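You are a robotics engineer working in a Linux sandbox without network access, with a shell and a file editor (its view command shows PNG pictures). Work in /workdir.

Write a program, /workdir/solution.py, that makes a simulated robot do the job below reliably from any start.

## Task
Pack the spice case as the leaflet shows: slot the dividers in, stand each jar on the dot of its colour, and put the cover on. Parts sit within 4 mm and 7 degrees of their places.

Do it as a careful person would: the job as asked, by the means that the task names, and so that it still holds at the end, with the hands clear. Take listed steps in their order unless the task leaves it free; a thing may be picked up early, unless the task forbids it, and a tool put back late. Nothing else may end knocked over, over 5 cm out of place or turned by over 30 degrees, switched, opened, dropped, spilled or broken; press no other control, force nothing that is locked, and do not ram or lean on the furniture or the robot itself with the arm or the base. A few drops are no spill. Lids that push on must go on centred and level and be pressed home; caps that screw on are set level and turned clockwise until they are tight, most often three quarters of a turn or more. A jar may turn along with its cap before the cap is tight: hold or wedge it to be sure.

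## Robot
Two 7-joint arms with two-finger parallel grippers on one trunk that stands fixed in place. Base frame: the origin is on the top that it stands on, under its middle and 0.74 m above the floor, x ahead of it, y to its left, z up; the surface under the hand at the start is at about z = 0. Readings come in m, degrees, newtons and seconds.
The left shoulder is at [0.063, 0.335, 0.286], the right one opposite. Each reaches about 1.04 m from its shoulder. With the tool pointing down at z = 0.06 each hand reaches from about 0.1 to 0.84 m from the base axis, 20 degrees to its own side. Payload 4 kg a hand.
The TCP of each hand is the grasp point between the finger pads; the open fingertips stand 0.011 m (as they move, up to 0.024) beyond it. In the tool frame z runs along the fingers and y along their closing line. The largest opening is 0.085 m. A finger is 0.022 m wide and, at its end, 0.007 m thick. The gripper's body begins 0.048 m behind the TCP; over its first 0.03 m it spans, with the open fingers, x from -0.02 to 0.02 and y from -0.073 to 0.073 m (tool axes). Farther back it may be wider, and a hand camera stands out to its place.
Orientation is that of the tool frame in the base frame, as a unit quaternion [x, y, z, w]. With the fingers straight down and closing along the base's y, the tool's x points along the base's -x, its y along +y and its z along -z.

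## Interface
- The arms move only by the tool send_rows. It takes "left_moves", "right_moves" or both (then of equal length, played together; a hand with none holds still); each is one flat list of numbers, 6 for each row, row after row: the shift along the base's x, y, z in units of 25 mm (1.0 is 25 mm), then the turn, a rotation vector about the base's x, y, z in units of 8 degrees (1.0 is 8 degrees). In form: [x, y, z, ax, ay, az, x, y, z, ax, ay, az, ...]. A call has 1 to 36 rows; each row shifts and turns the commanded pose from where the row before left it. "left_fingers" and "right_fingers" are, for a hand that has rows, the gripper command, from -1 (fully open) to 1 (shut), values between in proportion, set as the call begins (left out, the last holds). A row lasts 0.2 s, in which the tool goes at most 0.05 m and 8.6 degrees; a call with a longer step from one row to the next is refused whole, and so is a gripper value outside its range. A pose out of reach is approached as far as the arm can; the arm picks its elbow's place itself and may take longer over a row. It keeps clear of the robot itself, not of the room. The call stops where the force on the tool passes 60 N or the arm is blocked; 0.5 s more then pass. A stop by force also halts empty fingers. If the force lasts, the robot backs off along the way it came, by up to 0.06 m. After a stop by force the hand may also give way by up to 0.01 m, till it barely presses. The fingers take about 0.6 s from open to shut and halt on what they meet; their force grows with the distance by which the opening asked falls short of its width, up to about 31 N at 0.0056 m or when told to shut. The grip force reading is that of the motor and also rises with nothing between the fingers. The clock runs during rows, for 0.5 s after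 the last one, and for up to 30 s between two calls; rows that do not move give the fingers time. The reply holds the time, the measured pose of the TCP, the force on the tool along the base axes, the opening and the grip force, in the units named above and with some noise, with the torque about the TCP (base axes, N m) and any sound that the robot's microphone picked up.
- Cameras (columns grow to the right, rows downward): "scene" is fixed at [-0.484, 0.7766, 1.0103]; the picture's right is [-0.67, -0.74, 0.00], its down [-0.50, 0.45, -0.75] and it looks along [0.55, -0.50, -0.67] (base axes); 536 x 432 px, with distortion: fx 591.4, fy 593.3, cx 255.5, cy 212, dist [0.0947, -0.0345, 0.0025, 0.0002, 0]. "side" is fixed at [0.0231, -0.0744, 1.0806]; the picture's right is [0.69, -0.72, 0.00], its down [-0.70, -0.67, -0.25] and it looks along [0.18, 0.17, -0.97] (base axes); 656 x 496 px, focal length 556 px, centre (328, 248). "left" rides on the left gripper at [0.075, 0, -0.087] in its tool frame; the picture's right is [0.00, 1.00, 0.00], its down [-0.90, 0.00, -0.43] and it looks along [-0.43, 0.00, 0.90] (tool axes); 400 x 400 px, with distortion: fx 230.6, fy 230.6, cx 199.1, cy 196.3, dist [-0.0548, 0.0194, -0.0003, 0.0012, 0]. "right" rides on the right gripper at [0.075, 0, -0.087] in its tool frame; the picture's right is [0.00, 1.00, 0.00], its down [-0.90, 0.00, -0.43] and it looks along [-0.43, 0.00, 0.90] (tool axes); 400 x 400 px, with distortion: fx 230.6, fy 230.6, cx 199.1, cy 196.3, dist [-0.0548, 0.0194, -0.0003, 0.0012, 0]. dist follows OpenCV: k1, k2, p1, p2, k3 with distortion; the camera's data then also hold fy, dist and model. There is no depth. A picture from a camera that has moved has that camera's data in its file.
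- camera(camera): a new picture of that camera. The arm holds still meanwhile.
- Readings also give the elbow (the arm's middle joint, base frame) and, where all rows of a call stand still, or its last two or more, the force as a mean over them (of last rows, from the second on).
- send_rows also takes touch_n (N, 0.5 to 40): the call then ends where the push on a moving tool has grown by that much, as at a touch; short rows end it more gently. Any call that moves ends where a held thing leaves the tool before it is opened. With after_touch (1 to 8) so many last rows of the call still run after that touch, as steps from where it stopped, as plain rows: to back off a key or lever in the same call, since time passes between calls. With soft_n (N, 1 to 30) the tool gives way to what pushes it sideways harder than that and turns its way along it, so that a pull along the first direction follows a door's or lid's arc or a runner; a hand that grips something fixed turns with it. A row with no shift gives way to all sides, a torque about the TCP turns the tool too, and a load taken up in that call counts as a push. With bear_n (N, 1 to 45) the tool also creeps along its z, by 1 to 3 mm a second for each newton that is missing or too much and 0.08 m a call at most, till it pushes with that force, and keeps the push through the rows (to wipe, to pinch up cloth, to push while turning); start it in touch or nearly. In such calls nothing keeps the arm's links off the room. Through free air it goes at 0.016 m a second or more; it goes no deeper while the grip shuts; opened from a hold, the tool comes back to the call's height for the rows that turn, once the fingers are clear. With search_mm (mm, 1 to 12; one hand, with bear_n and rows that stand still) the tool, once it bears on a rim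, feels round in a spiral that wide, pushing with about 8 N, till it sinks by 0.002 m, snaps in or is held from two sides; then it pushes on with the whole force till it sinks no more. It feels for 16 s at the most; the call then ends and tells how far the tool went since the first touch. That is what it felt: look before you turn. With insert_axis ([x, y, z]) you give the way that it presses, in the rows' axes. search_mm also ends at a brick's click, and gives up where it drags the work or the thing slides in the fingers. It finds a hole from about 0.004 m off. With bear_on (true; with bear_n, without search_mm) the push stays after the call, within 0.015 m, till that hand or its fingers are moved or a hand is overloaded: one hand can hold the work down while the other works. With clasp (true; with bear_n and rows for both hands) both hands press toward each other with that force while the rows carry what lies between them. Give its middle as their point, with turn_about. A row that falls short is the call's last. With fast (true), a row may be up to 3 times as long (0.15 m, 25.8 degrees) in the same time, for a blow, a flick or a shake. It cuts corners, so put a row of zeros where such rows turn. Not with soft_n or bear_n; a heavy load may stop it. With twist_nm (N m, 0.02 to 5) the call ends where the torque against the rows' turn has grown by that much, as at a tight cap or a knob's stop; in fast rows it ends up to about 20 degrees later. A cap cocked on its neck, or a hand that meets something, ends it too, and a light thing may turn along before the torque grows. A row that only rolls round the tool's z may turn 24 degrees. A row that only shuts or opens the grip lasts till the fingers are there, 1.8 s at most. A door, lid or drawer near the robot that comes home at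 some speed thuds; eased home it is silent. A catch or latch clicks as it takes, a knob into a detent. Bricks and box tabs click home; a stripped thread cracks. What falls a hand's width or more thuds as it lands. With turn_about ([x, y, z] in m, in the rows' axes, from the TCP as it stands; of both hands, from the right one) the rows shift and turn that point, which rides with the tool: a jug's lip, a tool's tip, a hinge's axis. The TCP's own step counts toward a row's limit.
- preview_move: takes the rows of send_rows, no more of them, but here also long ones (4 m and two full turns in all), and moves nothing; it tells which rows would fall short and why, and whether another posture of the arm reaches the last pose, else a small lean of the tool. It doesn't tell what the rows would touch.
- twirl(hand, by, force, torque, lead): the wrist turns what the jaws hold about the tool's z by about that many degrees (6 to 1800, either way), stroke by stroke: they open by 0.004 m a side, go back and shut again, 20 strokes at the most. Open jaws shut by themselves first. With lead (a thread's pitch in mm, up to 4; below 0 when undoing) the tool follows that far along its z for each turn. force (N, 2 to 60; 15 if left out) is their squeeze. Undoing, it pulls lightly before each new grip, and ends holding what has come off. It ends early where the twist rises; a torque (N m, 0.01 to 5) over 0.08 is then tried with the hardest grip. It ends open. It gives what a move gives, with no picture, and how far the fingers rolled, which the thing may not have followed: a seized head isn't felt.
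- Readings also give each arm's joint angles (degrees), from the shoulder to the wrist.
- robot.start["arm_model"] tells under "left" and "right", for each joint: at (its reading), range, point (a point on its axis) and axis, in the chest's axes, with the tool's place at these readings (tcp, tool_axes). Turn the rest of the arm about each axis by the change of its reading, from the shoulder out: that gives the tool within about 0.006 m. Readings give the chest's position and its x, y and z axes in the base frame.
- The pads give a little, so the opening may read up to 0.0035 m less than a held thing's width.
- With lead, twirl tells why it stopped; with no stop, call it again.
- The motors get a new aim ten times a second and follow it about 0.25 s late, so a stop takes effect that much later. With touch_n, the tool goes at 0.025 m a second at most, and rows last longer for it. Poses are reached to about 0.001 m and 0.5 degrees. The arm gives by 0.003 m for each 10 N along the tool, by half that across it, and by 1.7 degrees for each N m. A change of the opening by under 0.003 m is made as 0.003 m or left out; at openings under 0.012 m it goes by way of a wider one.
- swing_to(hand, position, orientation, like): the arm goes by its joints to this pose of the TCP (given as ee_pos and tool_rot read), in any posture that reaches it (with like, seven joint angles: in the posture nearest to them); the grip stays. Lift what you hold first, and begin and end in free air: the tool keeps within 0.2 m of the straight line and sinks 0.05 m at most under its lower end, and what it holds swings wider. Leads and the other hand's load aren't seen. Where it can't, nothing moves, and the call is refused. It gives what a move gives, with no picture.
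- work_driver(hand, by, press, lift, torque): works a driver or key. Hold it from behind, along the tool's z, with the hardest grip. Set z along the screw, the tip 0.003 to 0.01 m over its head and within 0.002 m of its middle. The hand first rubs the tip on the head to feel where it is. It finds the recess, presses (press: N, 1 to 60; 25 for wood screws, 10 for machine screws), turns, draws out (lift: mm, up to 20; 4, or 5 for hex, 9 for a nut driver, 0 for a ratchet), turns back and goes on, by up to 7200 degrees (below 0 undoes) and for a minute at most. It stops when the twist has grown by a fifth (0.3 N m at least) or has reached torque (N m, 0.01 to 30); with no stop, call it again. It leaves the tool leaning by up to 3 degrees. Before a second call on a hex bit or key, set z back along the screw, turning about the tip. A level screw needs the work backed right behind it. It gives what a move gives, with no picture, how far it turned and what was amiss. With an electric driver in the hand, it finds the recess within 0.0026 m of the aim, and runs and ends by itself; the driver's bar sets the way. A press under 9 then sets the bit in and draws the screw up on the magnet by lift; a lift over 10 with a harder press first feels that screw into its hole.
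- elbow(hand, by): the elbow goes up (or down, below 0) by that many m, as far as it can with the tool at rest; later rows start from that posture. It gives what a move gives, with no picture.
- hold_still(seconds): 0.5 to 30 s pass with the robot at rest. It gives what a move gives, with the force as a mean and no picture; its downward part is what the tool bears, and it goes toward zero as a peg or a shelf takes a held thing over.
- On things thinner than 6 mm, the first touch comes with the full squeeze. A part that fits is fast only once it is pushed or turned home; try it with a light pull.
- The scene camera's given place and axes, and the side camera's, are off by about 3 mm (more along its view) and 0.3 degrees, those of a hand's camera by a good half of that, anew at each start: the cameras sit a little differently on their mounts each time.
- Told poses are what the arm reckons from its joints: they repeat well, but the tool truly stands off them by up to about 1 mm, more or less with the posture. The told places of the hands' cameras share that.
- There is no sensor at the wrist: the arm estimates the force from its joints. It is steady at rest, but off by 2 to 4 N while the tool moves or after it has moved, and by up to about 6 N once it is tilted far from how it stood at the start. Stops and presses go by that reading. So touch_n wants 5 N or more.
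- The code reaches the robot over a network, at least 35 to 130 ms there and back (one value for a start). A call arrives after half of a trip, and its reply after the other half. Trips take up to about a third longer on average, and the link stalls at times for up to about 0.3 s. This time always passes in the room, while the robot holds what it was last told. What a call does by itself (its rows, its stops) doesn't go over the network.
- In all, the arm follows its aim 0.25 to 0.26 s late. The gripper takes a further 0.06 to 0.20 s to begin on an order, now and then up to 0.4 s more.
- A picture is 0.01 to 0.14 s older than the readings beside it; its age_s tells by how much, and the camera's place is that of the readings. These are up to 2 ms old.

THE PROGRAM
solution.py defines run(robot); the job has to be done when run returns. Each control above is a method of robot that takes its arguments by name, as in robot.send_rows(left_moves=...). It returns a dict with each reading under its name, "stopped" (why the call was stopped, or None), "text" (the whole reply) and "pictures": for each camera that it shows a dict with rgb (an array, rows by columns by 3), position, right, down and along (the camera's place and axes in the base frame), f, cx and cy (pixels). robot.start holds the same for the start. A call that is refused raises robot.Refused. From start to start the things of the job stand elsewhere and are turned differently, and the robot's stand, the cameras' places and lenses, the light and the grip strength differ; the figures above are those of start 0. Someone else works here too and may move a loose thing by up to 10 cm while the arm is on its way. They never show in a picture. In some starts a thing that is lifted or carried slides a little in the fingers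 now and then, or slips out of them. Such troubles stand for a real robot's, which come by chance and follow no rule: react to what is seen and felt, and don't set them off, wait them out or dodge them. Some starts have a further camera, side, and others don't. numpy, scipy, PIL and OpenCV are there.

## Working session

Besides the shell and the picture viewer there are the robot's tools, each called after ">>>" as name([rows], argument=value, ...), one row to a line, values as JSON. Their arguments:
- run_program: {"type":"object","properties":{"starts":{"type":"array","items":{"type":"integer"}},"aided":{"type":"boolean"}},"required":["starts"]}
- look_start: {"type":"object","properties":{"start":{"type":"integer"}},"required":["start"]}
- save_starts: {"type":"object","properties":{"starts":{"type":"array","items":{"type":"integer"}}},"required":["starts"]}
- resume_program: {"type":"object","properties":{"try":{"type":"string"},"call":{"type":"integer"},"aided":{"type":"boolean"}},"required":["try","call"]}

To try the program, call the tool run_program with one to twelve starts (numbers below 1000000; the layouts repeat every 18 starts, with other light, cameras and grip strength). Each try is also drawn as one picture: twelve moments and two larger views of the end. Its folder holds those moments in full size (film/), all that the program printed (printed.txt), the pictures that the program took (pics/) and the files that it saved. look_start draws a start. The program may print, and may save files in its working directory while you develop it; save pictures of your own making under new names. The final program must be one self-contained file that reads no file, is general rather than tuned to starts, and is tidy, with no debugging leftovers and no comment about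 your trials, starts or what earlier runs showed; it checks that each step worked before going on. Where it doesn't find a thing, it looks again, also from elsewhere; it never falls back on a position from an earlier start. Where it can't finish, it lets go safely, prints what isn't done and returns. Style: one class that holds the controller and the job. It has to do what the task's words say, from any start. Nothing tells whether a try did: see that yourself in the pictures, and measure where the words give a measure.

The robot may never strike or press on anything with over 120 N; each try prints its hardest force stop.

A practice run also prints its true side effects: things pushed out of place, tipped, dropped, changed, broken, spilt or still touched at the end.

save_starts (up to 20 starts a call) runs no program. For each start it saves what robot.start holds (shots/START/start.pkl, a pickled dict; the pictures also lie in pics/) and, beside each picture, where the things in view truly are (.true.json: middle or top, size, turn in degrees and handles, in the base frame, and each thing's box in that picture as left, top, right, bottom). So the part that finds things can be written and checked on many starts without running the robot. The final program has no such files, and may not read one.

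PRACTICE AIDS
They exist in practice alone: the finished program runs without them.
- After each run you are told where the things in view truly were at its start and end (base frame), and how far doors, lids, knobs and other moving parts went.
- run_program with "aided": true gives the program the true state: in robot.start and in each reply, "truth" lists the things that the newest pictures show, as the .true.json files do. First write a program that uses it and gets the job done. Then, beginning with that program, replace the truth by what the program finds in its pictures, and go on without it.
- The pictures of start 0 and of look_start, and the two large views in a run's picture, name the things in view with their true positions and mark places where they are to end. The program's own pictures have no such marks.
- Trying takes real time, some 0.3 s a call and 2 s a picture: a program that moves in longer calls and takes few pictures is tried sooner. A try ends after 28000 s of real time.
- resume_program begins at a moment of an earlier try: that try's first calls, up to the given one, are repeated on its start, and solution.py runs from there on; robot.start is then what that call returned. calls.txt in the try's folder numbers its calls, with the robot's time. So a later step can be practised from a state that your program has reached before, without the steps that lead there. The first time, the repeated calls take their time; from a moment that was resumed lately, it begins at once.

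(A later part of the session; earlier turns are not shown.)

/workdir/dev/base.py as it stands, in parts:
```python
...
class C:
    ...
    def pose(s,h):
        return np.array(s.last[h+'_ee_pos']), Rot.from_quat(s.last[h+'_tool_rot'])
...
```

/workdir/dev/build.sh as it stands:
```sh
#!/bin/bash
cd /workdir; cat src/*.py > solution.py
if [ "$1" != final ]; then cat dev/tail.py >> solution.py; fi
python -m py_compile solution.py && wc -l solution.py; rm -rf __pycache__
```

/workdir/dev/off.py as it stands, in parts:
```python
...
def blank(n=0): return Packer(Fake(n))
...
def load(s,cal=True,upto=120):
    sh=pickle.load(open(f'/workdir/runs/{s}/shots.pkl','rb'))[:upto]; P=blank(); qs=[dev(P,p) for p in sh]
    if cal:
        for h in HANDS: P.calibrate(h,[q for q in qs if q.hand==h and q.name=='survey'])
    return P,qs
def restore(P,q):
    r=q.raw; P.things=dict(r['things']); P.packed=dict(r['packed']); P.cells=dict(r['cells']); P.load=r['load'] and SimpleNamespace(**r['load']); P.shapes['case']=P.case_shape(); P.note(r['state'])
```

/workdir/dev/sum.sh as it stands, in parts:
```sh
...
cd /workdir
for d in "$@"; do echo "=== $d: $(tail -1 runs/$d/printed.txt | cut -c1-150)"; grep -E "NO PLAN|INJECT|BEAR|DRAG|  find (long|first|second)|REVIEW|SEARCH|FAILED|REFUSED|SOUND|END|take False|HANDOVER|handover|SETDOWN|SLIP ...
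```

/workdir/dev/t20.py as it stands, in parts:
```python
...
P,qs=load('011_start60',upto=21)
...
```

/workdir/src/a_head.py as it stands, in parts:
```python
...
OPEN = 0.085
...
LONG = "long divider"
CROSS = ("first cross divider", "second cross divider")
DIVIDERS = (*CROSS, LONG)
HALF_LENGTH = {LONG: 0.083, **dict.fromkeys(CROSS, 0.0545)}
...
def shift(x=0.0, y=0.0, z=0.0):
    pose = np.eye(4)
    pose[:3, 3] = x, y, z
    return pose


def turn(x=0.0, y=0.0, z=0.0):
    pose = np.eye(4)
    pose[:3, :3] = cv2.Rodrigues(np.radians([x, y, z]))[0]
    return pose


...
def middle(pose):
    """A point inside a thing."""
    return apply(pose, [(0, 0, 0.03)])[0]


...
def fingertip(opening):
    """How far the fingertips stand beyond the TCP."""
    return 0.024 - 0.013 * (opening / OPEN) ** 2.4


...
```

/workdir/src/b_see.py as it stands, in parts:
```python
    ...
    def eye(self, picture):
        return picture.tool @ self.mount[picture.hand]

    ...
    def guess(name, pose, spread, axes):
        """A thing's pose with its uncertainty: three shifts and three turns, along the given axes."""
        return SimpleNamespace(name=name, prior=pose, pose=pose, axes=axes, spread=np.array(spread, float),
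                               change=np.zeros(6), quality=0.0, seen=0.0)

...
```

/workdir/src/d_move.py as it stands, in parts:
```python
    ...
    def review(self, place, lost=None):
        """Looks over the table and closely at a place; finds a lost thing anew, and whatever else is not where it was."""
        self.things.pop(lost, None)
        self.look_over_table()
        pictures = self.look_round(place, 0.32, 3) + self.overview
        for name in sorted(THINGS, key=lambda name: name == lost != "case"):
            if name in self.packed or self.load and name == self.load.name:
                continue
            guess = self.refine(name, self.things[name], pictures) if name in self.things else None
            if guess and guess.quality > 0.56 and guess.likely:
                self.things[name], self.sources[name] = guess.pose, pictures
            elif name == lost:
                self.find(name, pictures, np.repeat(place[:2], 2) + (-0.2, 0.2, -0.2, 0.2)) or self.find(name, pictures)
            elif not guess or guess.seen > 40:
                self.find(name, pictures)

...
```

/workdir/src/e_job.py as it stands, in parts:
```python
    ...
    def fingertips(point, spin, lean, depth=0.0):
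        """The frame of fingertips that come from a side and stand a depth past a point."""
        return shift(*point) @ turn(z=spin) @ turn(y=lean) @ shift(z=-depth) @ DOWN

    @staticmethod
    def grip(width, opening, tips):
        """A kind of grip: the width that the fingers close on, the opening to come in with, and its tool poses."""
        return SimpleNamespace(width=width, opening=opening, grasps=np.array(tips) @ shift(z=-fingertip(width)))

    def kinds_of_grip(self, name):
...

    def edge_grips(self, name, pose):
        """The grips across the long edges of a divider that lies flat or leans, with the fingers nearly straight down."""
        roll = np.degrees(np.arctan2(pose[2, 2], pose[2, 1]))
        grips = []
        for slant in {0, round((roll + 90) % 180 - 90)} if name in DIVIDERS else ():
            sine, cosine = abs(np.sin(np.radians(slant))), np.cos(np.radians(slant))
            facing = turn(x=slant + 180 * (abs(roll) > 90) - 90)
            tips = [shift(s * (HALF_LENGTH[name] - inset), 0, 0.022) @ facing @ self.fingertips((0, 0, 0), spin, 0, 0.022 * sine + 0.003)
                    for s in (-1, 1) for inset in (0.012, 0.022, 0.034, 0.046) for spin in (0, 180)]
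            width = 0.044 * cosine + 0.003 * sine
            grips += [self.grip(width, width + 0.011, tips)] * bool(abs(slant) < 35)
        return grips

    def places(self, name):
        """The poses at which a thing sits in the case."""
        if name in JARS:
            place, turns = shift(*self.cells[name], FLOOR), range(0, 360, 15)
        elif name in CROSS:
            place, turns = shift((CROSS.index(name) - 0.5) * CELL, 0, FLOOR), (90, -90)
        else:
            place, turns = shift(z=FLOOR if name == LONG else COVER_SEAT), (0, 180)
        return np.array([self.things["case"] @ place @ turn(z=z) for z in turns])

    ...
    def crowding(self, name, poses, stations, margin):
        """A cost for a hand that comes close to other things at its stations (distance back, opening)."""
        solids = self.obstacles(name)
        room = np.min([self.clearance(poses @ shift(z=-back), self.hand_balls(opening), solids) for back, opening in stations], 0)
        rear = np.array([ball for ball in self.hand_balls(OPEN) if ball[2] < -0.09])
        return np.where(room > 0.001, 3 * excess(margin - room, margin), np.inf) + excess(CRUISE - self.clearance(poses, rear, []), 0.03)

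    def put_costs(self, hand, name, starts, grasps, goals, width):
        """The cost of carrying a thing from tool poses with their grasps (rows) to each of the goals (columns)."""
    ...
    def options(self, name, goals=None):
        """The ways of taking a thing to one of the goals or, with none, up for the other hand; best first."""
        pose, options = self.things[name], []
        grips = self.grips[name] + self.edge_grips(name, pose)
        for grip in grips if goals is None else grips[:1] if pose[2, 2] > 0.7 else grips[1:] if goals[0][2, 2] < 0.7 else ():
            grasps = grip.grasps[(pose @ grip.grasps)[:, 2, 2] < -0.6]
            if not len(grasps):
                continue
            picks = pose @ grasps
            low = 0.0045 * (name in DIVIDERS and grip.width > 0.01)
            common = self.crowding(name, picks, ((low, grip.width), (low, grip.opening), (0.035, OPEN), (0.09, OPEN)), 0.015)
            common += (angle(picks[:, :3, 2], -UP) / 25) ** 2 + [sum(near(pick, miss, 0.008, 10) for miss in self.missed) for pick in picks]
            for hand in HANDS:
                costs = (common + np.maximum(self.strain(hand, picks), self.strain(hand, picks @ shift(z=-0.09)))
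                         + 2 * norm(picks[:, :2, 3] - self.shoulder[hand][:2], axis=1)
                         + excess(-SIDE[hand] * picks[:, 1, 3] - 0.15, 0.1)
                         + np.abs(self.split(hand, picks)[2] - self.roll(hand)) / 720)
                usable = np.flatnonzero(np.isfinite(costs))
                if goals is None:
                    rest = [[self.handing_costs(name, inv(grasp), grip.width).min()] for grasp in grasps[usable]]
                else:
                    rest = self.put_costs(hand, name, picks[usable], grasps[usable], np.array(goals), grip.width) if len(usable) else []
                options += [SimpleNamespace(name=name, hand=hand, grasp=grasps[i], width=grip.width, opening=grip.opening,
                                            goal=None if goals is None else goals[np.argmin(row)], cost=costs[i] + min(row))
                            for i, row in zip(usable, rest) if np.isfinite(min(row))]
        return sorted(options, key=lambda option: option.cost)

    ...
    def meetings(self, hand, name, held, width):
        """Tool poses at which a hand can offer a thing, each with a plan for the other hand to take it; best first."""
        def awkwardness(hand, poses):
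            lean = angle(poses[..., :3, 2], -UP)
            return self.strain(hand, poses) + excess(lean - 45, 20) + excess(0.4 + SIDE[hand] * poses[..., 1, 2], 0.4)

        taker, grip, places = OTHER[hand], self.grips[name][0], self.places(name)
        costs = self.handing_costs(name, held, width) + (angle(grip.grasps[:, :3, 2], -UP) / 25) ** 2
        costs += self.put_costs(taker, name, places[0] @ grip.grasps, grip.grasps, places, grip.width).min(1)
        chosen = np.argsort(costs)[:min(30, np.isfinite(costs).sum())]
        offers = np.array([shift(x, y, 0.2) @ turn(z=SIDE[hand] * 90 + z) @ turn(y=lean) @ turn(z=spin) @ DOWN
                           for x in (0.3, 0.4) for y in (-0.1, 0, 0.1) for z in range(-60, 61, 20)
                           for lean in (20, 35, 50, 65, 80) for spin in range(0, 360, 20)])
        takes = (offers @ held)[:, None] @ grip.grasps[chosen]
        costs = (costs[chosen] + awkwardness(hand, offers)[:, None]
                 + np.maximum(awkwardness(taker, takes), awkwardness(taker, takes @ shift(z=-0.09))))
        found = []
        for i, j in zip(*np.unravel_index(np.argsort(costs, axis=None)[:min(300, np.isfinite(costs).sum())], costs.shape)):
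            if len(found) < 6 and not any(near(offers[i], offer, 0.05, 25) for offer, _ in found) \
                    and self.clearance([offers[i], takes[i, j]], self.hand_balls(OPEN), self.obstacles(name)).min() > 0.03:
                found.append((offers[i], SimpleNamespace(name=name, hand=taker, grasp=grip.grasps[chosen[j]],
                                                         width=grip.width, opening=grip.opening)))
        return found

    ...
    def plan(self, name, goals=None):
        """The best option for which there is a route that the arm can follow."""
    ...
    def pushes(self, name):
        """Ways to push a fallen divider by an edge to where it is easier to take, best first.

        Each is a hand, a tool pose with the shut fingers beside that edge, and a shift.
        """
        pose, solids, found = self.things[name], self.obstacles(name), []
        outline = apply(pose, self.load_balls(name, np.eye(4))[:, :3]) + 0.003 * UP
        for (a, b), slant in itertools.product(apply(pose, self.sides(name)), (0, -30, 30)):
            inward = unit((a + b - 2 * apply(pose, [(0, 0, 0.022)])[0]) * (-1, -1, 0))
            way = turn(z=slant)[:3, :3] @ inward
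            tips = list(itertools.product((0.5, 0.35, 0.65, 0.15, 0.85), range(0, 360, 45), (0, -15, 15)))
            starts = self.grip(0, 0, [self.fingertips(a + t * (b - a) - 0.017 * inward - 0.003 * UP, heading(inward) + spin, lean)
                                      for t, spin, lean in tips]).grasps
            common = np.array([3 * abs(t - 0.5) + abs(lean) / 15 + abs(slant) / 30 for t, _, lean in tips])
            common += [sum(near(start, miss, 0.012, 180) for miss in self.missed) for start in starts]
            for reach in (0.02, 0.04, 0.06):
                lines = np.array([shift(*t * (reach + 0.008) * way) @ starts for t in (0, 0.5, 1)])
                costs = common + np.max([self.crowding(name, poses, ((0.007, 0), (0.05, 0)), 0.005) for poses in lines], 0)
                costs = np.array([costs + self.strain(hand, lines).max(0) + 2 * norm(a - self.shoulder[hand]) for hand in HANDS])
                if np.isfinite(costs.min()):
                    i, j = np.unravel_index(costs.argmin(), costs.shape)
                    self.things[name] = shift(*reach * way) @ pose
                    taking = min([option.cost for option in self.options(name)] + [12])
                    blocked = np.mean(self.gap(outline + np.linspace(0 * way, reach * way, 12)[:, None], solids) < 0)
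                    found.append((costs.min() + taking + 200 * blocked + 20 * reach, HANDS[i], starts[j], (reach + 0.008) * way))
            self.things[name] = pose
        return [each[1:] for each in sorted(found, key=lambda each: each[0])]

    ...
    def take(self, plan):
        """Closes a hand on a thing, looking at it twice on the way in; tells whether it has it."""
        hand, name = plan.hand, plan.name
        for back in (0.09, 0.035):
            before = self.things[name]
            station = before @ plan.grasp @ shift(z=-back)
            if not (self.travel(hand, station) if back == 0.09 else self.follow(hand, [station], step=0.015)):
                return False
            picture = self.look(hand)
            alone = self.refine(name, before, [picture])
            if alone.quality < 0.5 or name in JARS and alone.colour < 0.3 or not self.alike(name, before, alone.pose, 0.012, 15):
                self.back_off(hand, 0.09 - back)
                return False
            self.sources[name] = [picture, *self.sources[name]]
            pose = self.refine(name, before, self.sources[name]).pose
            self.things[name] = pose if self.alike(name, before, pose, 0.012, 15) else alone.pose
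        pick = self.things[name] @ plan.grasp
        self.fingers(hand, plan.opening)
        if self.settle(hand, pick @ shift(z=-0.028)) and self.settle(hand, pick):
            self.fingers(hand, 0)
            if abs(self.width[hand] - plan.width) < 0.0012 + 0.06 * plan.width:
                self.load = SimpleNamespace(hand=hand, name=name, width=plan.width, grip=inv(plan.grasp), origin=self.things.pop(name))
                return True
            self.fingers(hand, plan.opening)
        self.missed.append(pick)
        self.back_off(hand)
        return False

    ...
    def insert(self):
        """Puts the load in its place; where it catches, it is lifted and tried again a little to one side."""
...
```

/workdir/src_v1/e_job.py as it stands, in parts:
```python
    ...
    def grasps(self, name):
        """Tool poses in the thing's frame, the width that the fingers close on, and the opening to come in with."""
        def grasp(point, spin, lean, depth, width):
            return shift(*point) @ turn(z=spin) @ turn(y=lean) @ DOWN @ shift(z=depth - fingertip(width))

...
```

View /workdir/view/v.png

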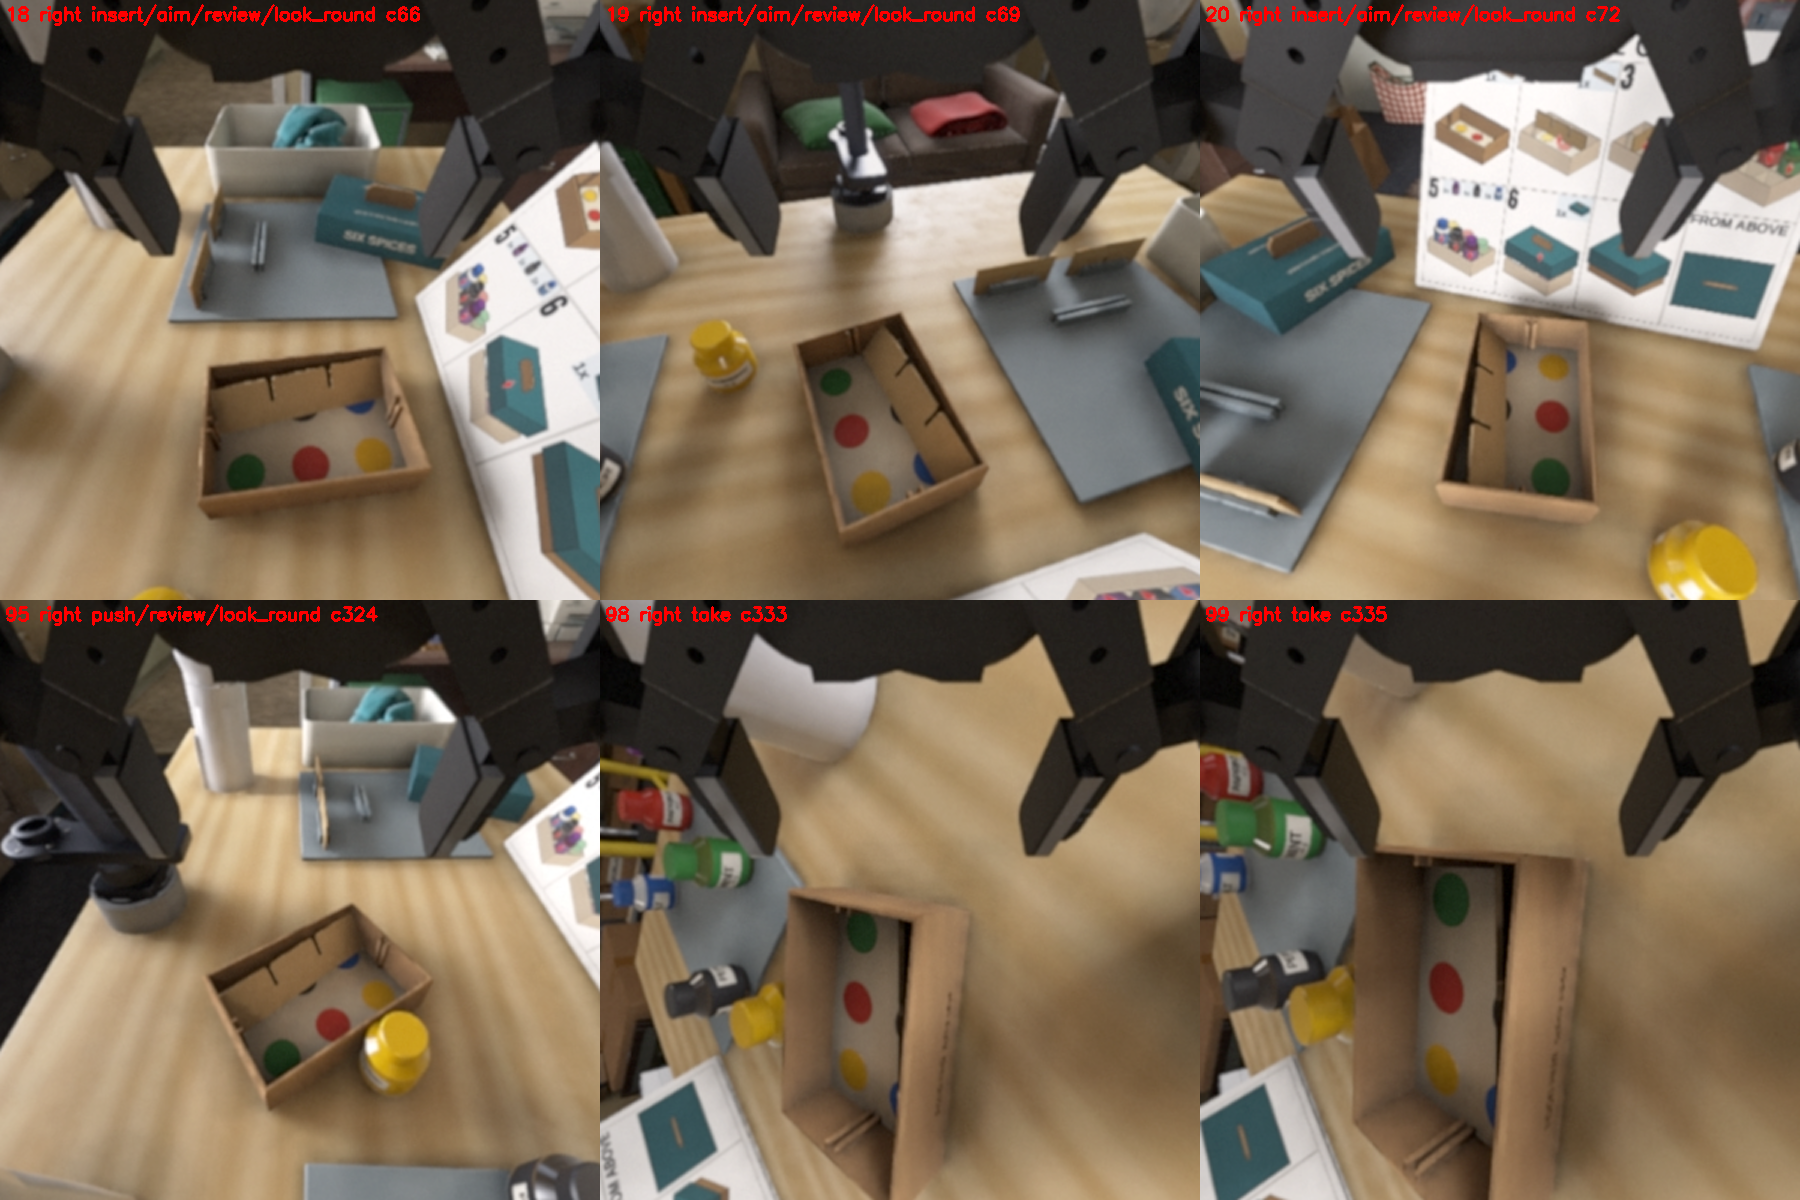

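```bash
cd /workdir; cp -r src src_v3; python - <<'E'
import re
p='src/e_job.py'; s=open(p).read()
def rep(a,b):
    global s
    assert s.count(a)==1,(s.count(a),a)
    s=s.replace(a,b)
rep('''    def grip(width, opening, tips):
        """A kind of grip: the width that the fingers close on, the opening to come in with, and its tool poses."""
        return SimpleNamespace(width=width, opening=opening, grasps=np.array(tips) @ shift(z=-fingertip(width)))
''','''    def grip(width, opening, tips, graze=0.0, righting=np.eye(4)):
        """A kind of grip: the width that the fingers close on, the opening to come in with, its tool poses,
        how far the fingers may stop short on what lies below, and how their closing moves the thing."""
        return SimpleNamespace(width=width, opening=opening, grasps=np.array(tips) @ shift(z=-fingertip(width)),
                               graze=graze, righting=righting)
''')
a=s.index('    def edge_grips'); b=s.index('    def places(self')
s=s[:a]+'''    def edge_grips(self, name, roll):
        """The grips across the long edges of a divider that is rolled from upright until it lies flat or nearly so."""
        grips, tilt = [], round(roll % 180 - 90)
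        for slant in {0, tilt} if abs(tilt) < 35 else (0,):
            sine, cosine = abs(np.sin(np.radians(slant))), np.cos(np.radians(slant))
            facing = turn(x=slant + 90 * np.sign(roll))
            tips = [shift(s * (HALF_LENGTH[name] - inset), 0, 0.022) @ facing @ self.fingertips((0, 0, 0), spin, 0, 0.022 * sine + 0.003)
                    for s in (-1, 1) for inset in (0.006, 0.013, 0.022, 0.034, 0.046) for spin in (0, 180)]
            width = 0.044 * cosine + 0.003 * sine
            grips.append(self.grip(width, width + 0.011, tips, graze=0.0045 * (abs(tilt - slant) < 10)))
        return grips

    def righting_grips(self, name, roll):
        """The grips from above that stand a leaning divider upright as they close."""
        if not 8 < abs(roll) < 55:
            return []
        sine, cosine, end = np.sin(np.radians(roll)), np.cos(np.radians(roll)), HALF_LENGTH[name] - 0.02
        righting = turn(x=roll) @ shift(y=0.044 * sine - 0.007 * sine / cosine)
        tips = [righting @ self.fingertips((x, 0, 0.044 * cosine - 0.014), spin, lean)
                for x in np.linspace(-end, end, 9) for spin in (0, 180) for lean in (0, -12, 12)]
        return [self.grip(0.003, 0.012 + 0.014 * abs(sine) / cosine, tips, righting=righting)]

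    def grips_for(self, name, goals):
        """The kinds of grip that can take a thing, as it rests, to the goals or, with none, up for the other hand."""
        pose, (packing, *others) = self.things[name], self.grips[name]
        roll = np.degrees(np.arctan2(-pose[2, 1], pose[2, 2]))
        if goals is None:
            return [packing, *others] + (self.edge_grips(name, roll) if name in DIVIDERS else [])
        if goals[0][2, 2] < 0.7:
            return others
        return [packing] * bool(pose[2, 2] > 0.7) + (self.righting_grips(name, roll) if name in DIVIDERS else [])

'''+s[b:]
rep('''        grips = self.grips[name] + self.edge_grips(name, pose)
        for grip in grips if goals is None else grips[:1] if pose[2, 2] > 0.7 else grips[1:] if goals[0][2, 2] < 0.7 else ():
''','''        for grip in self.grips_for(name, goals):
''')
rep('''            low = 0.0045 * (name in DIVIDERS and grip.width > 0.01)
            common = self.crowding(name, picks, ((low, grip.width), (low, grip.opening), (0.035, OPEN), (0.09, OPEN)), 0.015)
''','''            ends = None if goals is None else np.array(goals) @ inv(grip.righting)
            common = self.crowding(name, picks, ((grip.graze, grip.width), (grip.graze, grip.opening), (0.035, OPEN), (0.09, OPEN)), 0.015)
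''')
rep('''                    rest = self.put_costs(hand, name, picks[usable], grasps[usable], np.array(goals), grip.width) if len(usable) else []
                options += [SimpleNamespace(name=name, hand=hand, grasp=grasps[i], width=grip.width, opening=grip.opening,
                                            goal=None if goals is None else goals[np.argmin(row)], cost=costs[i] + min(row))
''','''                    rest = self.put_costs(hand, name, picks[usable], grasps[usable], ends, grip.width) if len(usable) else []
                options += [SimpleNamespace(**vars(grip), name=name, hand=hand, grasp=grasps[i], cost=costs[i] + min(row),
                                            goal=None if goals is None else ends[np.argmin(row)])
''')
rep('''                found.append((offers[i], SimpleNamespace(name=name, hand=taker, grasp=grip.grasps[chosen[j]],
                                                         width=grip.width, opening=grip.opening)))
''','''                found.append((offers[i], SimpleNamespace(**vars(grip), name=name, hand=taker, grasp=grip.grasps[chosen[j]])))
''')
rep('''                self.load = SimpleNamespace(hand=hand, name=name, width=plan.width, grip=inv(plan.grasp), origin=self.things.pop(name))
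''','''                self.load = SimpleNamespace(hand=hand, name=name, width=plan.width, grip=inv(plan.grasp) @ plan.righting,
                                            origin=self.things.pop(name) @ plan.righting)
''')
rep('''                lines = np.array([shift(*t * (reach + 0.008) * way) @ starts for t in (0, 0.5, 1)])
''','''                lines = np.array([shift(*along * way) @ starts for along in np.linspace(0, reach + 0.008, round(reach / 0.01) + 1)])
''')
open(p,'w').write(s)
p='src/d_move.py'; s=open(p).read()
rep('''            if guess and guess.quality > 0.56 and guess.likely:''','''            if guess and guess.quality > 0.56 and (guess.likely or name == "rack"):''')
open(p,'w').write(s)
E
cat dev/t20.py; cat > dev/t21.py <<'E'
import sys; sys.path.insert(0,'dev')
from off import *
def show(run,i,name,pose=None):
    sh=pickle.load(open(f'runs/{run}/shots.pkl','rb')); r=sh[i]; P=blank(); q=SimpleNamespace(raw=r); restore(P,q)
    if pose is not None: P.things[name]=pose(P,r)
    T=P.things[name]; print(run,i,'roll',np.degrees(np.arctan2(-T[2,1],T[2,2])), 'in case',middle(inv(P.things['case'])@T)*1000)
    for goals in (P.places(name),None):
        t=time.time(); o=P.options(name,goals)
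        print(' goals',goals is not None,len(o),'%.1fs'%(time.time()-t))
        for x in o[:3]: print('    ',x.hand,'%.2f'%x.cost,x.width,x.opening,x.graze,x.grasp[:3,3]*1000,(T@x.grasp)[:3,2], (inv(x.righting)@x.grasp)[:3,3]*1000,(inv(x.righting)@x.grasp)[:3,1])
    t=time.time(); p=P.pushes(name); print(' pushes',len(p),'%.1fs'%(time.time()-t),[(h,(s[:3,3]*1000).round(),(d*1000).round()) for h,s,d in p[:2]])
if __name__=='__main__':
    show('016_start80',62,CROSS[1])
    show('016_start86',98,LONG)
E
OMP_NUM_THREADS=1 timeout 300 python dev/t21.py
```

```text
import sys; sys.path.insert(0,'dev')
from off import *
P,qs=load('011_start60',upto=21)
restore(P,qs[20]); P.things.pop(LONG,None); pics=qs[18:21]+qs[10:18]
print(P.find('tray',pics),P.things['tray'][:3,3],heading(P.things['tray'][:3,0]))
P.find(LONG,pics,np.repeat([.38,.06],2)+(-.2,.2,-.2,.2)); t=time.time()
for h,s,d in P.pushes(LONG)[:8]: print(h,s[:3,3]*1000,s[:3,1],s[:3,2],d*1000)
print(time.time()-t)
016_start80 62 roll 114.38539551467031 in case [-322.03  172.62   16.04]
 goals True 0 0.0s
 goals False 4 0.0s
     right 3.83 0.04141621006550184 0.052416210065501845 0.0045 [48.5  -8.9  18.04] [-0.01  0.   -1.  ] [48.5  -8.9  18.04] [ 0.   -0.41  0.91]
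     right 4.84 0.04141621006550184 0.052416210065501845 0.0045 [48.5  -8.9  18.04] [-0.01  0.   -1.  ] [48.5  -8.9  18.04] [-0.    0.41 -0.91]
     right 8.13 0.04141621006550184 0.052416210065501845 0.0045 [-48.5   -8.9   18.04] [-0.01  0.   -1.  ] [-48.5   -8.9   18.04] [ 0.   -0.41  0.91]
 pushes 34 6.3s [('right', array([261., 221.,  41.]), array([ 2., 48.,  0.])), ('right', array([261., 221.,  41.]), array([ 3., 68.,  0.]))]
016_start86 98 roll -39.95072525364384 in case [ 70.7  -26.85  28.5 ]
 goals True 16 0.0s
     right 0.80 0.003 0.023726892248362996 0.0 [58.01 10.58 47.5 ] [-0.16 -0.13 -0.98] [58.01  0.   43.2 ] [ 0.  1. -0.]
     left 1.20 0.003 0.023726892248362996 0.0 [63.   10.91 47.9 ] [-0. -0. -1.] [63.    0.   43.73] [ 0.  1. -0.]
     left 1.23 0.003 0.023726892248362996 0.0 [63.   10.91 47.9 ] [-0. -0. -1.] [63.    0.   43.73] [-0. -1.  0.]
 goals False 4 0.0s
     right 7.55 0.003 0.02 0.0 [79.    0.   42.78] [ 0.74 -0.13 -0.66] [79.    0.   42.78] [0. 1. 0.]
     right 8.02 0.003 0.02 0.0 [79.    0.   42.78] [ 0.74 -0.13 -0.66] [79.    0.   42.78] [ 0. -1. -0.]
     left 8.42 0.003 0.02 0.0 [79.    0.   42.78] [ 0.74 -0.13 -0.66] [79.    0.   42.78] [ 0. -1. -0.]
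 pushes 32 5.9s [('left', array([ 157., -101.,   60.]), array([ 10., -67.,   0.])), ('left', array([ 131., -121.,   60.]), array([ 17., -22.,   0.]))]
```

```bash
cd /workdir; dev/build.sh
```

```text
1712 solution.py
```

>>> run_program(starts=[80,86,95,97,98,101], aided=true)

```text
start 80: the program ran to its end; ended at 1256 s after 638 calls; force stops 0; side effects: none; picture: runs/017_start80/film.png
truly, at the start (base frame, m): spice case middle [0.328, -0.068, 0.025], turned 127.0 degrees; long divider middle [0.309, 0.222, 0.031], turned -93.0 degrees; cross divider middle [0.243, 0.294, 0.031], turned -93.0 degrees; cross divider middle [0.236, 0.158, 0.031], turned -93.0 degrees; turmeric jar middle [0.234, -0.465, 0.044], turned 93.0 degrees; paprika jar middle [0.392, -0.471, 0.044], turned 99.0 degrees; mint jar middle [0.103, -0.182, 0.035], turned -133.0 degrees; salt jar middle [0.242, -0.309, 0.044], turned 101.0 degrees; pepper jar middle [0.337, -0.231, 0.04], turned 174.0 degrees; sumac jar middle [0.138, -0.482, 0.039], turned -33.0 degrees; spice case cover middle [0.46, 0.266, 0.047], turned 2.0 degrees; spice case leaflet middle [0.605, -0.08, 0.133], turned -90.0 degrees; divider board middle [0.344, 0.22, 0.013], turned -93.0 degrees; jar board middle [0.293, -0.392, 0.005], turned -83.0 degrees
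truly, at the end (base frame, m): spice case middle [0.328, -0.069, 0.025], turned 127.0 degrees; long divider middle [0.328, -0.069, 0.026], turned 127.0 degrees; cross divider middle [0.262, 0.289, 0.031], turned -91.0 degrees; cross divider middle [0.311, -0.046, 0.026], turned -143.0 degrees; turmeric jar middle [0.234, -0.465, 0.044], turned 93.0 degrees; paprika jar middle [0.392, -0.471, 0.044], turned 99.0 degrees; mint jar middle [0.103, -0.182, 0.035], turned -133.0 degrees; salt jar middle [0.242, -0.309, 0.044], turned 101.0 degrees; pepper jar middle [0.337, -0.231, 0.04], turned 174.0 degrees; sumac jar middle [0.138, -0.482, 0.039], turned -33.0 degrees; spice case cover middle [0.459, 0.266, 0.047], turned 3.0 degrees; teal t-shirt middle [0.363, 0.504, 0.04], its own corners (two of the hem, then the upper outer ends) [[0.424, 0.53, 0.005], [0.373, 0.483, 0.005], [0.257, 0.516, 0.005], [0.339, 0.544, 0.005]], the middle of its top edge [0.348, 0.523, 0.083], 17% lying open; clothes basket middle [0.345, 0.492, 0.045], turned -90.0 degrees; jar board middle [0.293, -0.392, 0.005], turned -83.0 degrees; divider board middle [0.343, 0.221, 0.013], turned -93.0 degrees
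Stopped: the second cross divider does not go into its place. Not packed: second cross divider.

start 86: the program ran to its end; ended at 1150 s after 453 calls; force stops 0; side effects: none; picture: runs/017_start86/film.png
truly, at the start (base frame, m): spice case middle [0.364, -0.051, 0.025], turned -172.0 degrees; long divider middle [0.301, 0.223, 0.031], turned -89.0 degrees; cross divider middle [0.23, 0.289, 0.031], turned -89.0 degrees; cross divider middle [0.233, 0.153, 0.031], turned -89.0 degrees; turmeric jar middle [0.272, -0.191, 0.035], turned -174.0 degrees; paprika jar middle [0.289, -0.533, 0.044], turned -40.0 degrees; mint jar middle [0.246, -0.365, 0.044], turned 86.0 degrees; salt jar middle [0.412, -0.515, 0.044], turned 67.0 degrees; pepper jar middle [0.363, -0.293, 0.044], turned -144.0 degrees; sumac jar middle [0.205, -0.534, 0.044], turned 173.0 degrees; spice case cover middle [0.487, 0.267, 0.046], turned -16.0 degrees; spice case leaflet middle [0.604, -0.081, 0.133], turned -90.0 degrees; divider board middle [0.336, 0.224, 0.013], turned -89.0 degrees; jar board middle [0.337, -0.407, 0.005], turned -91.0 degrees
truly, at the end (base frame, m): spice case middle [0.333, 0.039, 0.025], turned 180.0 degrees; long divider middle [0.333, 0.072, 0.006], turned 180.0 degrees; cross divider middle [0.229, 0.3, 0.031], turned -90.0 degrees; cross divider middle [0.229, 0.165, 0.031], turned -90.0 degrees; turmeric jar middle [0.272, -0.191, 0.035], turned -174.0 degrees; paprika jar middle [0.289, -0.533, 0.044], turned -40.0 degrees; mint jar middle [0.246, -0.365, 0.044], turned 86.0 degrees; salt jar middle [0.412, -0.515, 0.044], turned 67.0 degrees; pepper jar middle [0.363, -0.293, 0.044], turned -144.0 degrees; sumac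 jar middle [0.205, -0.534, 0.044], turned 173.0 degrees; spice case cover middle [0.487, 0.272, 0.046], turned -17.0 degrees; teal t-shirt middle [0.364, 0.504, 0.04], its own corners (two of the hem, then the upper outer ends) [[0.424, 0.53, 0.005], [0.373, 0.483, 0.005], [0.257, 0.516, 0.005], [0.339, 0.544, 0.005]], the middle of its top edge [0.348, 0.523, 0.083], 17% lying open; clothes basket middle [0.345, 0.492, 0.045], turned -90.0 degrees; jar board middle [0.337, -0.407, 0.005], turned -91.0 degrees; divider board middle [0.334, 0.233, 0.013], turned -90.0 degrees
Stopped: the long divider does not go into its place. Not packed: long divider, first cross divider, second cross divider.

start 95: the program ran to its end; ended at 671 s after 362 calls; force stops 0; side effects: none; picture: runs/017_start95/film.png
truly, at the start (base frame, m): spice case middle [0.356, 0.125, 0.025], turned -43.0 degrees; long divider middle [0.312, 0.415, 0.031], turned -90.0 degrees; cross divider middle [0.242, 0.484, 0.031], turned -90.0 degrees; cross divider middle [0.241, 0.348, 0.031], turned -90.0 degrees; turmeric jar middle [0.337, -0.271, 0.044], turned 104.0 degrees; paprika jar middle [0.43, -0.379, 0.035], turned -137.0 degrees; mint jar middle [0.268, -0.136, 0.044], turned -157.0 degrees; salt jar middle [0.405, -0.132, 0.044], turned -133.0 degrees; pepper jar middle [0.062, -0.182, 0.035], turned -9.0 degrees; sumac jar middle [0.513, -0.208, 0.035], turned 117.0 degrees; spice case cover middle [0.415, 0.414, 0.047], turned -90.0 degrees; spice case leaflet middle [0.605, 0.12, 0.133], turned -90.0 degrees; divider board middle [0.347, 0.415, 0.013], turned -90.0 degrees; jar board middle [0.341, -0.196, 0.005], turned -90.0 degrees
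truly, at the end (base frame, m): spice case middle [0.371, 0.107, 0.025], turned -44.0 degrees; long divider middle [0.371, 0.107, 0.026], turned 136.0 degrees; cross divider middle [0.392, 0.087, 0.026], turned 46.0 degrees; cross divider middle [0.35, 0.127, 0.026], turned -133.0 degrees; turmeric jar middle [0.337, -0.271, 0.044], turned 104.0 degrees; paprika jar middle [0.43, -0.379, 0.035], turned -137.0 degrees; mint jar middle [0.268, -0.136, 0.044], turned -157.0 degrees; salt jar middle [0.405, -0.132, 0.044], turned -133.0 degrees; pepper jar middle [0.062, -0.182, 0.035], turned -9.0 degrees; sumac jar middle [0.513, -0.208, 0.035], turned 117.0 degrees; spice case cover middle [0.401, 0.441, 0.047], turned -90.0 degrees; divider board middle [0.346, 0.415, 0.013], turned -90.0 degrees; teal t-shirt middle [0.364, 0.704, 0.04], its own corners (two of the hem, then the upper outer ends) [[0.424, 0.73, 0.005], [0.373, 0.683, 0.005], [0.257, 0.716, 0.005], [0.339, 0.744, 0.005]], the middle of its top edge [0.348, 0.723, 0.083], 17% lying open; clothes basket middle [0.345, 0.692, 0.045], turned -90.0 degrees; jar board middle [0.341, -0.196, 0.005], turned -90.0 degrees
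The case is packed.

start 97: the program ran to its end; ended at 544 s after 324 calls; force stops 0; side effects: none; picture: runs/017_start97/film.png
truly, at the start (base frame, m): spice case middle [0.371, 0.054, 0.025], turned 86.0 degrees; long divider middle [0.305, 0.315, 0.031], turned -95.0 degrees; cross divider middle [0.242, 0.389, 0.031], turned -95.0 degrees; cross divider middle [0.23, 0.254, 0.031], turned -95.0 degrees; turmeric jar middle [0.417, -0.157, 0.044], turned 91.0 degrees; paprika jar middle [0.196, -0.04, 0.035], turned 170.0 degrees; mint jar middle [0.253, -0.226, 0.044], turned -22.0 degrees; salt jar middle [0.557, -0.443, 0.035], turned 73.0 degrees; pepper jar middle [0.188, -0.304, 0.04], turned 107.0 degrees; sumac jar middle [0.258, -0.475, 0.035], turned 77.0 degrees; spice case cover middle [0.453, 0.328, 0.047], turned 170.0 degrees; spice case leaflet middle [0.605, 0.02, 0.133], turned -90.0 degrees; jar board middle [0.345, -0.27, 0.005], turned -90.0 degrees; divider board middle [0.34, 0.312, 0.013], turned -95.0 degrees
truly, at the end (base frame, m): spice case middle [0.369, 0.053, 0.025], turned 86.0 degrees; long divider middle [0.369, 0.052, 0.026], turned -94.0 degrees; cross divider middle [0.371, 0.081, 0.026], turned 175.0 degrees; cross divider middle [0.367, 0.023, 0.026], turned 175.0 degrees; turmeric jar middle [0.417, -0.157, 0.044], turned 91.0 degrees; paprika jar middle [0.196, -0.04, 0.035], turned 170.0 degrees; mint jar middle [0.253, -0.226, 0.044], turned -22.0 degrees; salt jar middle [0.557, -0.443, 0.035], turned 73.0 degrees; pepper jar middle [0.188, -0.304, 0.04], turned 107.0 degrees; sumac jar middle [0.258, -0.475, 0.035], turned 77.0 degrees; spice case cover middle [0.453,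 0.328, 0.047], turned 170.0 degrees; teal t-shirt middle [0.364, 0.604, 0.04], its own corners (two of the hem, then the upper outer ends) [[0.424, 0.63, 0.005], [0.373, 0.583, 0.005], [0.257, 0.616, 0.005], [0.339, 0.644, 0.005]], the middle of its top edge [0.348, 0.623, 0.083], 17% lying open; clothes basket middle [0.345, 0.592, 0.045], turned -90.0 degrees; divider board middle [0.34, 0.312, 0.013], turned -95.0 degrees; jar board middle [0.345, -0.27, 0.005], turned -90.0 degrees
The case is packed.

start 98: the program ran to its end; ended at 440 s after 242 calls; force stops 0; side effects: none; picture: runs/017_start98/film.png
truly, at the start (base frame, m): spice case middle [0.328, -0.068, 0.025], turned 127.0 degrees; long divider middle [0.309, 0.222, 0.031], turned -93.0 degrees; cross divider middle [0.243, 0.293, 0.031], turned -93.0 degrees; cross divider middle [0.236, 0.158, 0.031], turned -93.0 degrees; turmeric jar middle [0.234, -0.465, 0.044], turned 93.0 degrees; paprika jar middle [0.392, -0.471, 0.044], turned 99.0 degrees; mint jar middle [0.103, -0.182, 0.035], turned -133.0 degrees; salt jar middle [0.242, -0.309, 0.044], turned 101.0 degrees; pepper jar middle [0.337, -0.231, 0.04], turned 174.0 degrees; sumac jar middle [0.138, -0.482, 0.039], turned -33.0 degrees; spice case cover middle [0.46, 0.266, 0.047], turned 2.0 degrees; spice case leaflet middle [0.605, -0.08, 0.133], turned -90.0 degrees; divider board middle [0.344, 0.22, 0.013], turned -93.0 degrees; jar board middle [0.293, -0.392, 0.005], turned -83.0 degrees
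truly, at the end (base frame, m): spice case middle [0.33, -0.068, 0.025], turned 127.0 degrees; long divider middle [0.33, -0.067, 0.026], turned -53.0 degrees; cross divider middle [0.347, -0.09, 0.026], turned -143.0 degrees; cross divider middle [0.314, -0.045, 0.026], turned -143.0 degrees; turmeric jar middle [0.234, -0.465, 0.044], turned 93.0 degrees; paprika jar middle [0.392, -0.471, 0.044], turned 99.0 degrees; mint jar middle [0.103, -0.182, 0.035], turned -133.0 degrees; salt jar middle [0.242, -0.309, 0.044], turned 101.0 degrees; pepper jar middle [0.337, -0.231, 0.04], turned 174.0 degrees; sumac jar middle [0.138, -0.482, 0.039], turned -33.0 degrees; spice case cover middle [0.459, 0.266, 0.047], turned 2.0 degrees; teal t-shirt middle [0.364, 0.504, 0.04], its own corners (two of the hem, then the upper outer ends) [[0.424, 0.53, 0.005], [0.373, 0.483, 0.005], [0.257, 0.516, 0.005], [0.339, 0.544, 0.005]], the middle of its top edge [0.348, 0.523, 0.083], 17% lying open; clothes basket middle [0.345, 0.492, 0.045], turned -90.0 degrees; jar board middle [0.293, -0.392, 0.005], turned -83.0 degrees; divider board middle [0.344, 0.22, 0.013], turned -93.0 degrees
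The case is packed.

start 101: the program ran to its end; ended at 879 s after 454 calls; force stops 0; side effects: none; picture: runs/017_start101/film.png
truly, at the start (base frame, m): spice case middle [0.297, 0.177, 0.025], turned 7.0 degrees; long divider middle [0.285, 0.408, 0.031], turned -87.0 degrees; cross divider middle [0.212, 0.472, 0.031], turned -87.0 degrees; cross divider middle [0.22, 0.336, 0.031], turned -87.0 degrees; turmeric jar middle [0.399, -0.297, 0.044], turned 102.0 degrees; paprika jar middle [0.477, -0.211, 0.044], turned 8.0 degrees; mint jar middle [0.316, -0.39, 0.035], turned -55.0 degrees; salt jar middle [0.255, -0.06, 0.044], turned 24.0 degrees; pepper jar middle [0.369, -0.043, 0.044], turned -133.0 degrees; sumac jar middle [0.351, 0.04, 0.035], turned 162.0 degrees; spice case cover middle [0.477, 0.451, 0.045], turned 92.0 degrees; spice case leaflet middle [0.601, 0.111, 0.133], turned -89.0 degrees; jar board middle [0.345, -0.17, 0.005], turned -90.0 degrees; divider board middle [0.32, 0.41, 0.013], turned -87.0 degrees; teal t-shirt middle [0.363, 0.704, 0.04], its own corners (two of the hem, then the upper outer ends) [[0.424, 0.73, 0.005], [0.373, 0.683, 0.005], [0.257, 0.716, 0.005], [0.339, 0.744, 0.005]], the middle of its top edge [0.348, 0.723, 0.083], 17% lying open
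truly, at the end (base frame, m): spice case middle [0.298, 0.155, 0.025], turned 27.0 degrees; long divider middle [0.299, 0.155, 0.026], turned -153.0 degrees; cross divider middle [0.274, 0.141, 0.026], turned -63.0 degrees; cross divider middle [0.325, 0.168, 0.026], turned -63.0 degrees; turmeric jar middle [0.399, -0.297, 0.044], turned 102.0 degrees; paprika jar middle [0.477, -0.211, 0.044], turned 8.0 degrees; mint jar middle [0.316, -0.39, 0.035], turned -55.0 degrees; salt jar middle [0.255, -0.06, 0.044], turned 24.0 degrees; pepper jar middle [0.369, -0.043, 0.044], turned -133.0 degrees; sumac jar middle [0.351, 0.04, 0.035], turned 162.0 degrees; spice case cover middle [0.476, 0.451, 0.045], turned 92.0 degrees; divider board middle [0.32, 0.41, 0.013], turned -87.0 degrees; teal t-shirt middle [0.363, 0.704, 0.04], its own corners (two of the hem, then the upper outer ends) [[0.424, 0.73, 0.005], [0.373, 0.683, 0.005], [0.257, 0.716, 0.005], [0.339, 0.744, 0.005]], the middle of its top edge [0.348, 0.723, 0.083], 17% lying open; clothes basket middle [0.345, 0.692, 0.045], turned -90.0 degrees; jar board middle [0.345, -0.17, 0.005], turned -90.0 degrees
The case is packed.
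```

```bash
cd /workdir; for r in 80 86; do echo == $r; grep -E "INJECT|PLAN|DRAG|  find (long|first|second)|FAILED|take |HANDOVER|handover|SETDOWN|SLIPPED|stop:|lower|misfit" runs/017_start$r/log.txt | grep -v "NO PLAN" | sed -e 's/the force on the tool changed by as much as was asked.*touch/touch/' | cut -c1-135 | awk -v r=$r '(r==80 && $1>190) || (r==86 && $1>38)' | head -50; done
```

```text
== 80
192  376   TRAVEL FAILED left [ 0.32 -0.11  0.11] [0.24 0.26 0.13] [50.8, 16.0, 4.0, 135.9, 21.1, 48.0, -151.1]
192  376 SLIPPED second cross divider [0.24 0.26 0.13]
224  424   find second cross divider (0.265 0.291 0.020 t114 y-92) err [-0.6 -0.6  0.9] tilt 114 yaw -0.0
226  443 PLAN second cross divider right cost 4.04 lean 0/0 roll 18/18 w 0.041 goal False 8.9s
235  458   stop: stopped in row 7 (right hand): touch 10
237  462   take False width 0.0851 [54.8, 54.0, -36.1, 63.2, 30.4, 71.2, -0.6]
265  505   find second cross divider (0.265 0.291 0.020 t114 y-92) err [-0.6 -0.6  1. ] tilt 114 yaw -0.0
267  524 PLAN second cross divider right cost 4.99 lean 0/0 roll -162/-162 w 0.041 goal False 8.9s
276  539   stop: stopped in row 6 (right hand): touch 10
278  542   take False width 0.0851 [69.1, 49.4, -2.3, 63.2, 1.6, 67.6, -163.0]
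306  586   find second cross divider (0.265 0.291 0.020 t114 y-92) err [-0.7 -0.7  0.8] tilt 114 yaw +0.0
308  604 PLAN second cross divider right cost 5.07 lean 0/0 roll 18/18 w 0.041 goal False 9.0s
316  618   stop: stopped in row 7 (right hand): touch 10
318  622   take False width 0.0851 [57.3, 52.8, -30.0, 62.9, 25.2, 70.2, 2.7]
346  665   find second cross divider (0.265 0.291 0.020 t114 y-92) err [-0.7 -0.7  0.6] tilt 114 yaw -0.0
348  684 PLAN second cross divider right cost 5.97 lean 0/0 roll -162/-162 w 0.041 goal False 8.5s
357  699   stop: stopped in row 6 (right hand): touch 10
359  702   take False width 0.0851 [68.5, 49.7, -3.1, 62.5, 2.0, 68.1, -163.2]
387  746   find second cross divider (0.265 0.291 0.020 t114 y-92) err [-0.6 -0.8  0.8] tilt 114 yaw +0.0
389  764 PLAN second cross divider right cost 6.08 lean 0/0 roll 18/18 w 0.041 goal False 8.6s
398  779   stop: stopped in row 6 (right hand): touch 10
400  782   take False width 0.0851 [57.0, 52.9, -30.4, 62.9, 25.6, 70.2, 2.7]
428  826   find second cross divider (0.265 0.291 0.020 t114 y-92) err [-0.7 -0.7  0.8] tilt 114 yaw +0.0
430  845 PLAN second cross divider right cost 7.00 lean 0/0 roll -162/-162 w 0.041 goal False 8.4s
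439  860   stop: stopped in row 7 (right hand): touch 10
441  863   take False width 0.0851 [69.0, 49.4, -2.8, 63.1, 2.4, 67.6, -163.7]
469  907   find second cross divider (0.265 0.291 0.020 t114 y-92) err [-0.7 -0.8  0.5] tilt 114 yaw +0.0
471  925 PLAN second cross divider right cost 7.06 lean 0/0 roll 18/18 w 0.041 goal False 8.7s
480  940   stop: stopped in row 7 (right hand): touch 10
482  943   take False width 0.0851 [57.4, 53.0, -30.3, 63.1, 25.8, 70.0, 2.1]
510  987   find second cross divider (0.265 0.291 0.020 t114 y-92) err [-0.6 -0.7  0.7] tilt 114 yaw -0.1
512 1005 PLAN second cross divider right cost 7.99 lean 0/0 roll -162/-162 w 0.041 goal False 9.1s
521 1021   stop: stopped in row 7 (right hand): touch 10
523 1024   take False width 0.0851 [68.8, 49.4, -3.6, 63.4, 3.1, 67.4, -164.0]
551 1067   find second cross divider (0.265 0.291 0.020 t114 y-92) err [-0.5 -0.7  0.9] tilt 114 yaw -0.0
553 1087 PLAN second cross divider right cost 8.04 lean 0/0 roll 17/17 w 0.041 goal False 9.7s
562 1102   stop: stopped in row 7 (right hand): touch 10
564 1105   take False width 0.0851 [57.2, 53.0, -30.5, 62.5, 25.7, 70.8, 1.9]
592 1149   find second cross divider (0.265 0.291 0.020 t114 y-92) err [-0.6 -0.7  1. ] tilt 114 yaw -0.1
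594 1168 PLAN second cross divider right cost 8.22 lean 0/0 roll 15/15 w 0.041 goal False 9.9s
609 1192   take False width 0.0851 [66.5, 69.1, -32.6, 27.5, 30.5, 87.2, 7.1]
637 1236   find second cross divider (0.261 0.289 0.032 t180 y89) err [-0.6 -0.3  0.5] tilt 180 yaw -0.4
== 86
 68  145   find long divider False
 68  145   find long divider False
 74  185   find long divider False
 80  196   find long divider (0.380 -0.107 0.050 t133 y-151) err [ 19.1 -87.7  44.1] tilt 90 yaw +21.8
 81  196 PLAN long divider right cost 2.59 lean 33/33 roll 5/5 w 0.003 goal False 3.2s
 92  218   take False width 0.0853 [-153.2, -23.6, -133.6, 126.6, -49.3, 68.0, 60.7]
121  266   find long divider False
121  266   find long divider (0.361 -0.019 0.005 t88 y-173) err [-0.1  0.  -1.5] tilt 90 yaw -0.0
121  266 DRAG long divider 6 ('right', array([366., -64.,  24.]), array([-6., 48.,  0.]))
125  306   stop: stopped in row 23 (right hand): touch 6
158  364   find long divider False
158  364   find long divider (0.358 0.002 0.017 t55 y-172) err [ 0.3 -3.5 10.9] tilt 90 yaw +0.2
158  364 DRAG long divider 6 ('right', array([364., -38.,  24.]), array([-30.,  38.,   0.]))
164  418   stop: stopped in row 23 (right hand): touch 6
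196  477   find long divider False
196  477   find long divider False
203  516   find long divider False
209  527   find long divider False
218  551   find long divider False
224  569   find long divider False
232  587   find long divider (0.700 -0.563 0.016 t47 y89) err [ 354.2 -586.4   10.2] tilt 90 yaw +80.9
233  587 PLAN long divider right cost 1.52 lean 2/0 roll -77/-45 w 0.003 goal [0.35 0.01 0.  ] 2.7s
237  598   take False width 0.0853 [-12.1, 56.0, 6.0, 49.1, -3.9, 74.7, -74.4]
267  652   find long divider False
267  652   find long divider (0.351 0.023 0.006 t84 y-172) err [ 5.1 -0.1 -0.3] tilt 90 yaw +0.2
267  652 DRAG long divider 6 ('right', array([358., -22.,  23.]), array([-7., 48.,  0.]))
271  694   stop: stopped in row 23 (right hand): touch 6
302  747   find long divider (0.341 0.043 0.016 t56 y-171) err [-0.6 -4.2  9.7] tilt 90 yaw -0.3
304  775 PLAN long divider right cost 3.37 lean 1/1 roll -40/-40 w 0.038 goal False 12.2s
313  789   stop: stopped in row 7 (right hand): touch 10
315  792   take False width 0.0853 [44.5, 45.2, -20.9, 78.9, 24.5, 67.4, -63.5]
344  842   find long divider (0.344 0.041 0.014 t65 y-173) err [ 1.4 -2.2  8.2] tilt 90 yaw -0.8
344  842 DRAG long divider 6 ('left', array([349.,   4.,  26.]), array([-3., 28.,  0.]))
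348  883   stop: stopped in row 26 (left hand): touch 6
379  934   find long divider (0.339 0.062 0.013 t66 y-179) err [-0.2 -1.8  7.5] tilt 90 yaw +0.2
379  934 DRAG long divider 6 ('right', array([340.,  19.,  25.]), array([-25.,  41.,   0.]))
384  976   stop: stopped in row 24 (right hand): touch 6
415 1028   find long divider (0.337 0.063 0.017 t61 y-179) err [-0.5 -1.7 10.5] tilt 90 yaw +0.1
415 1028 DRAG long divider 6 ('right', array([313.,  20.,  26.]), array([-25.,  41.,   0.]))
420 1070   stop: stopped in row 24 (right hand): touch 6
451 1122   find long divider (0.334 0.072 0.005 t86 y180) err [ 0.7 -0.4 -1.1] tilt 90 yaw -0.1
```

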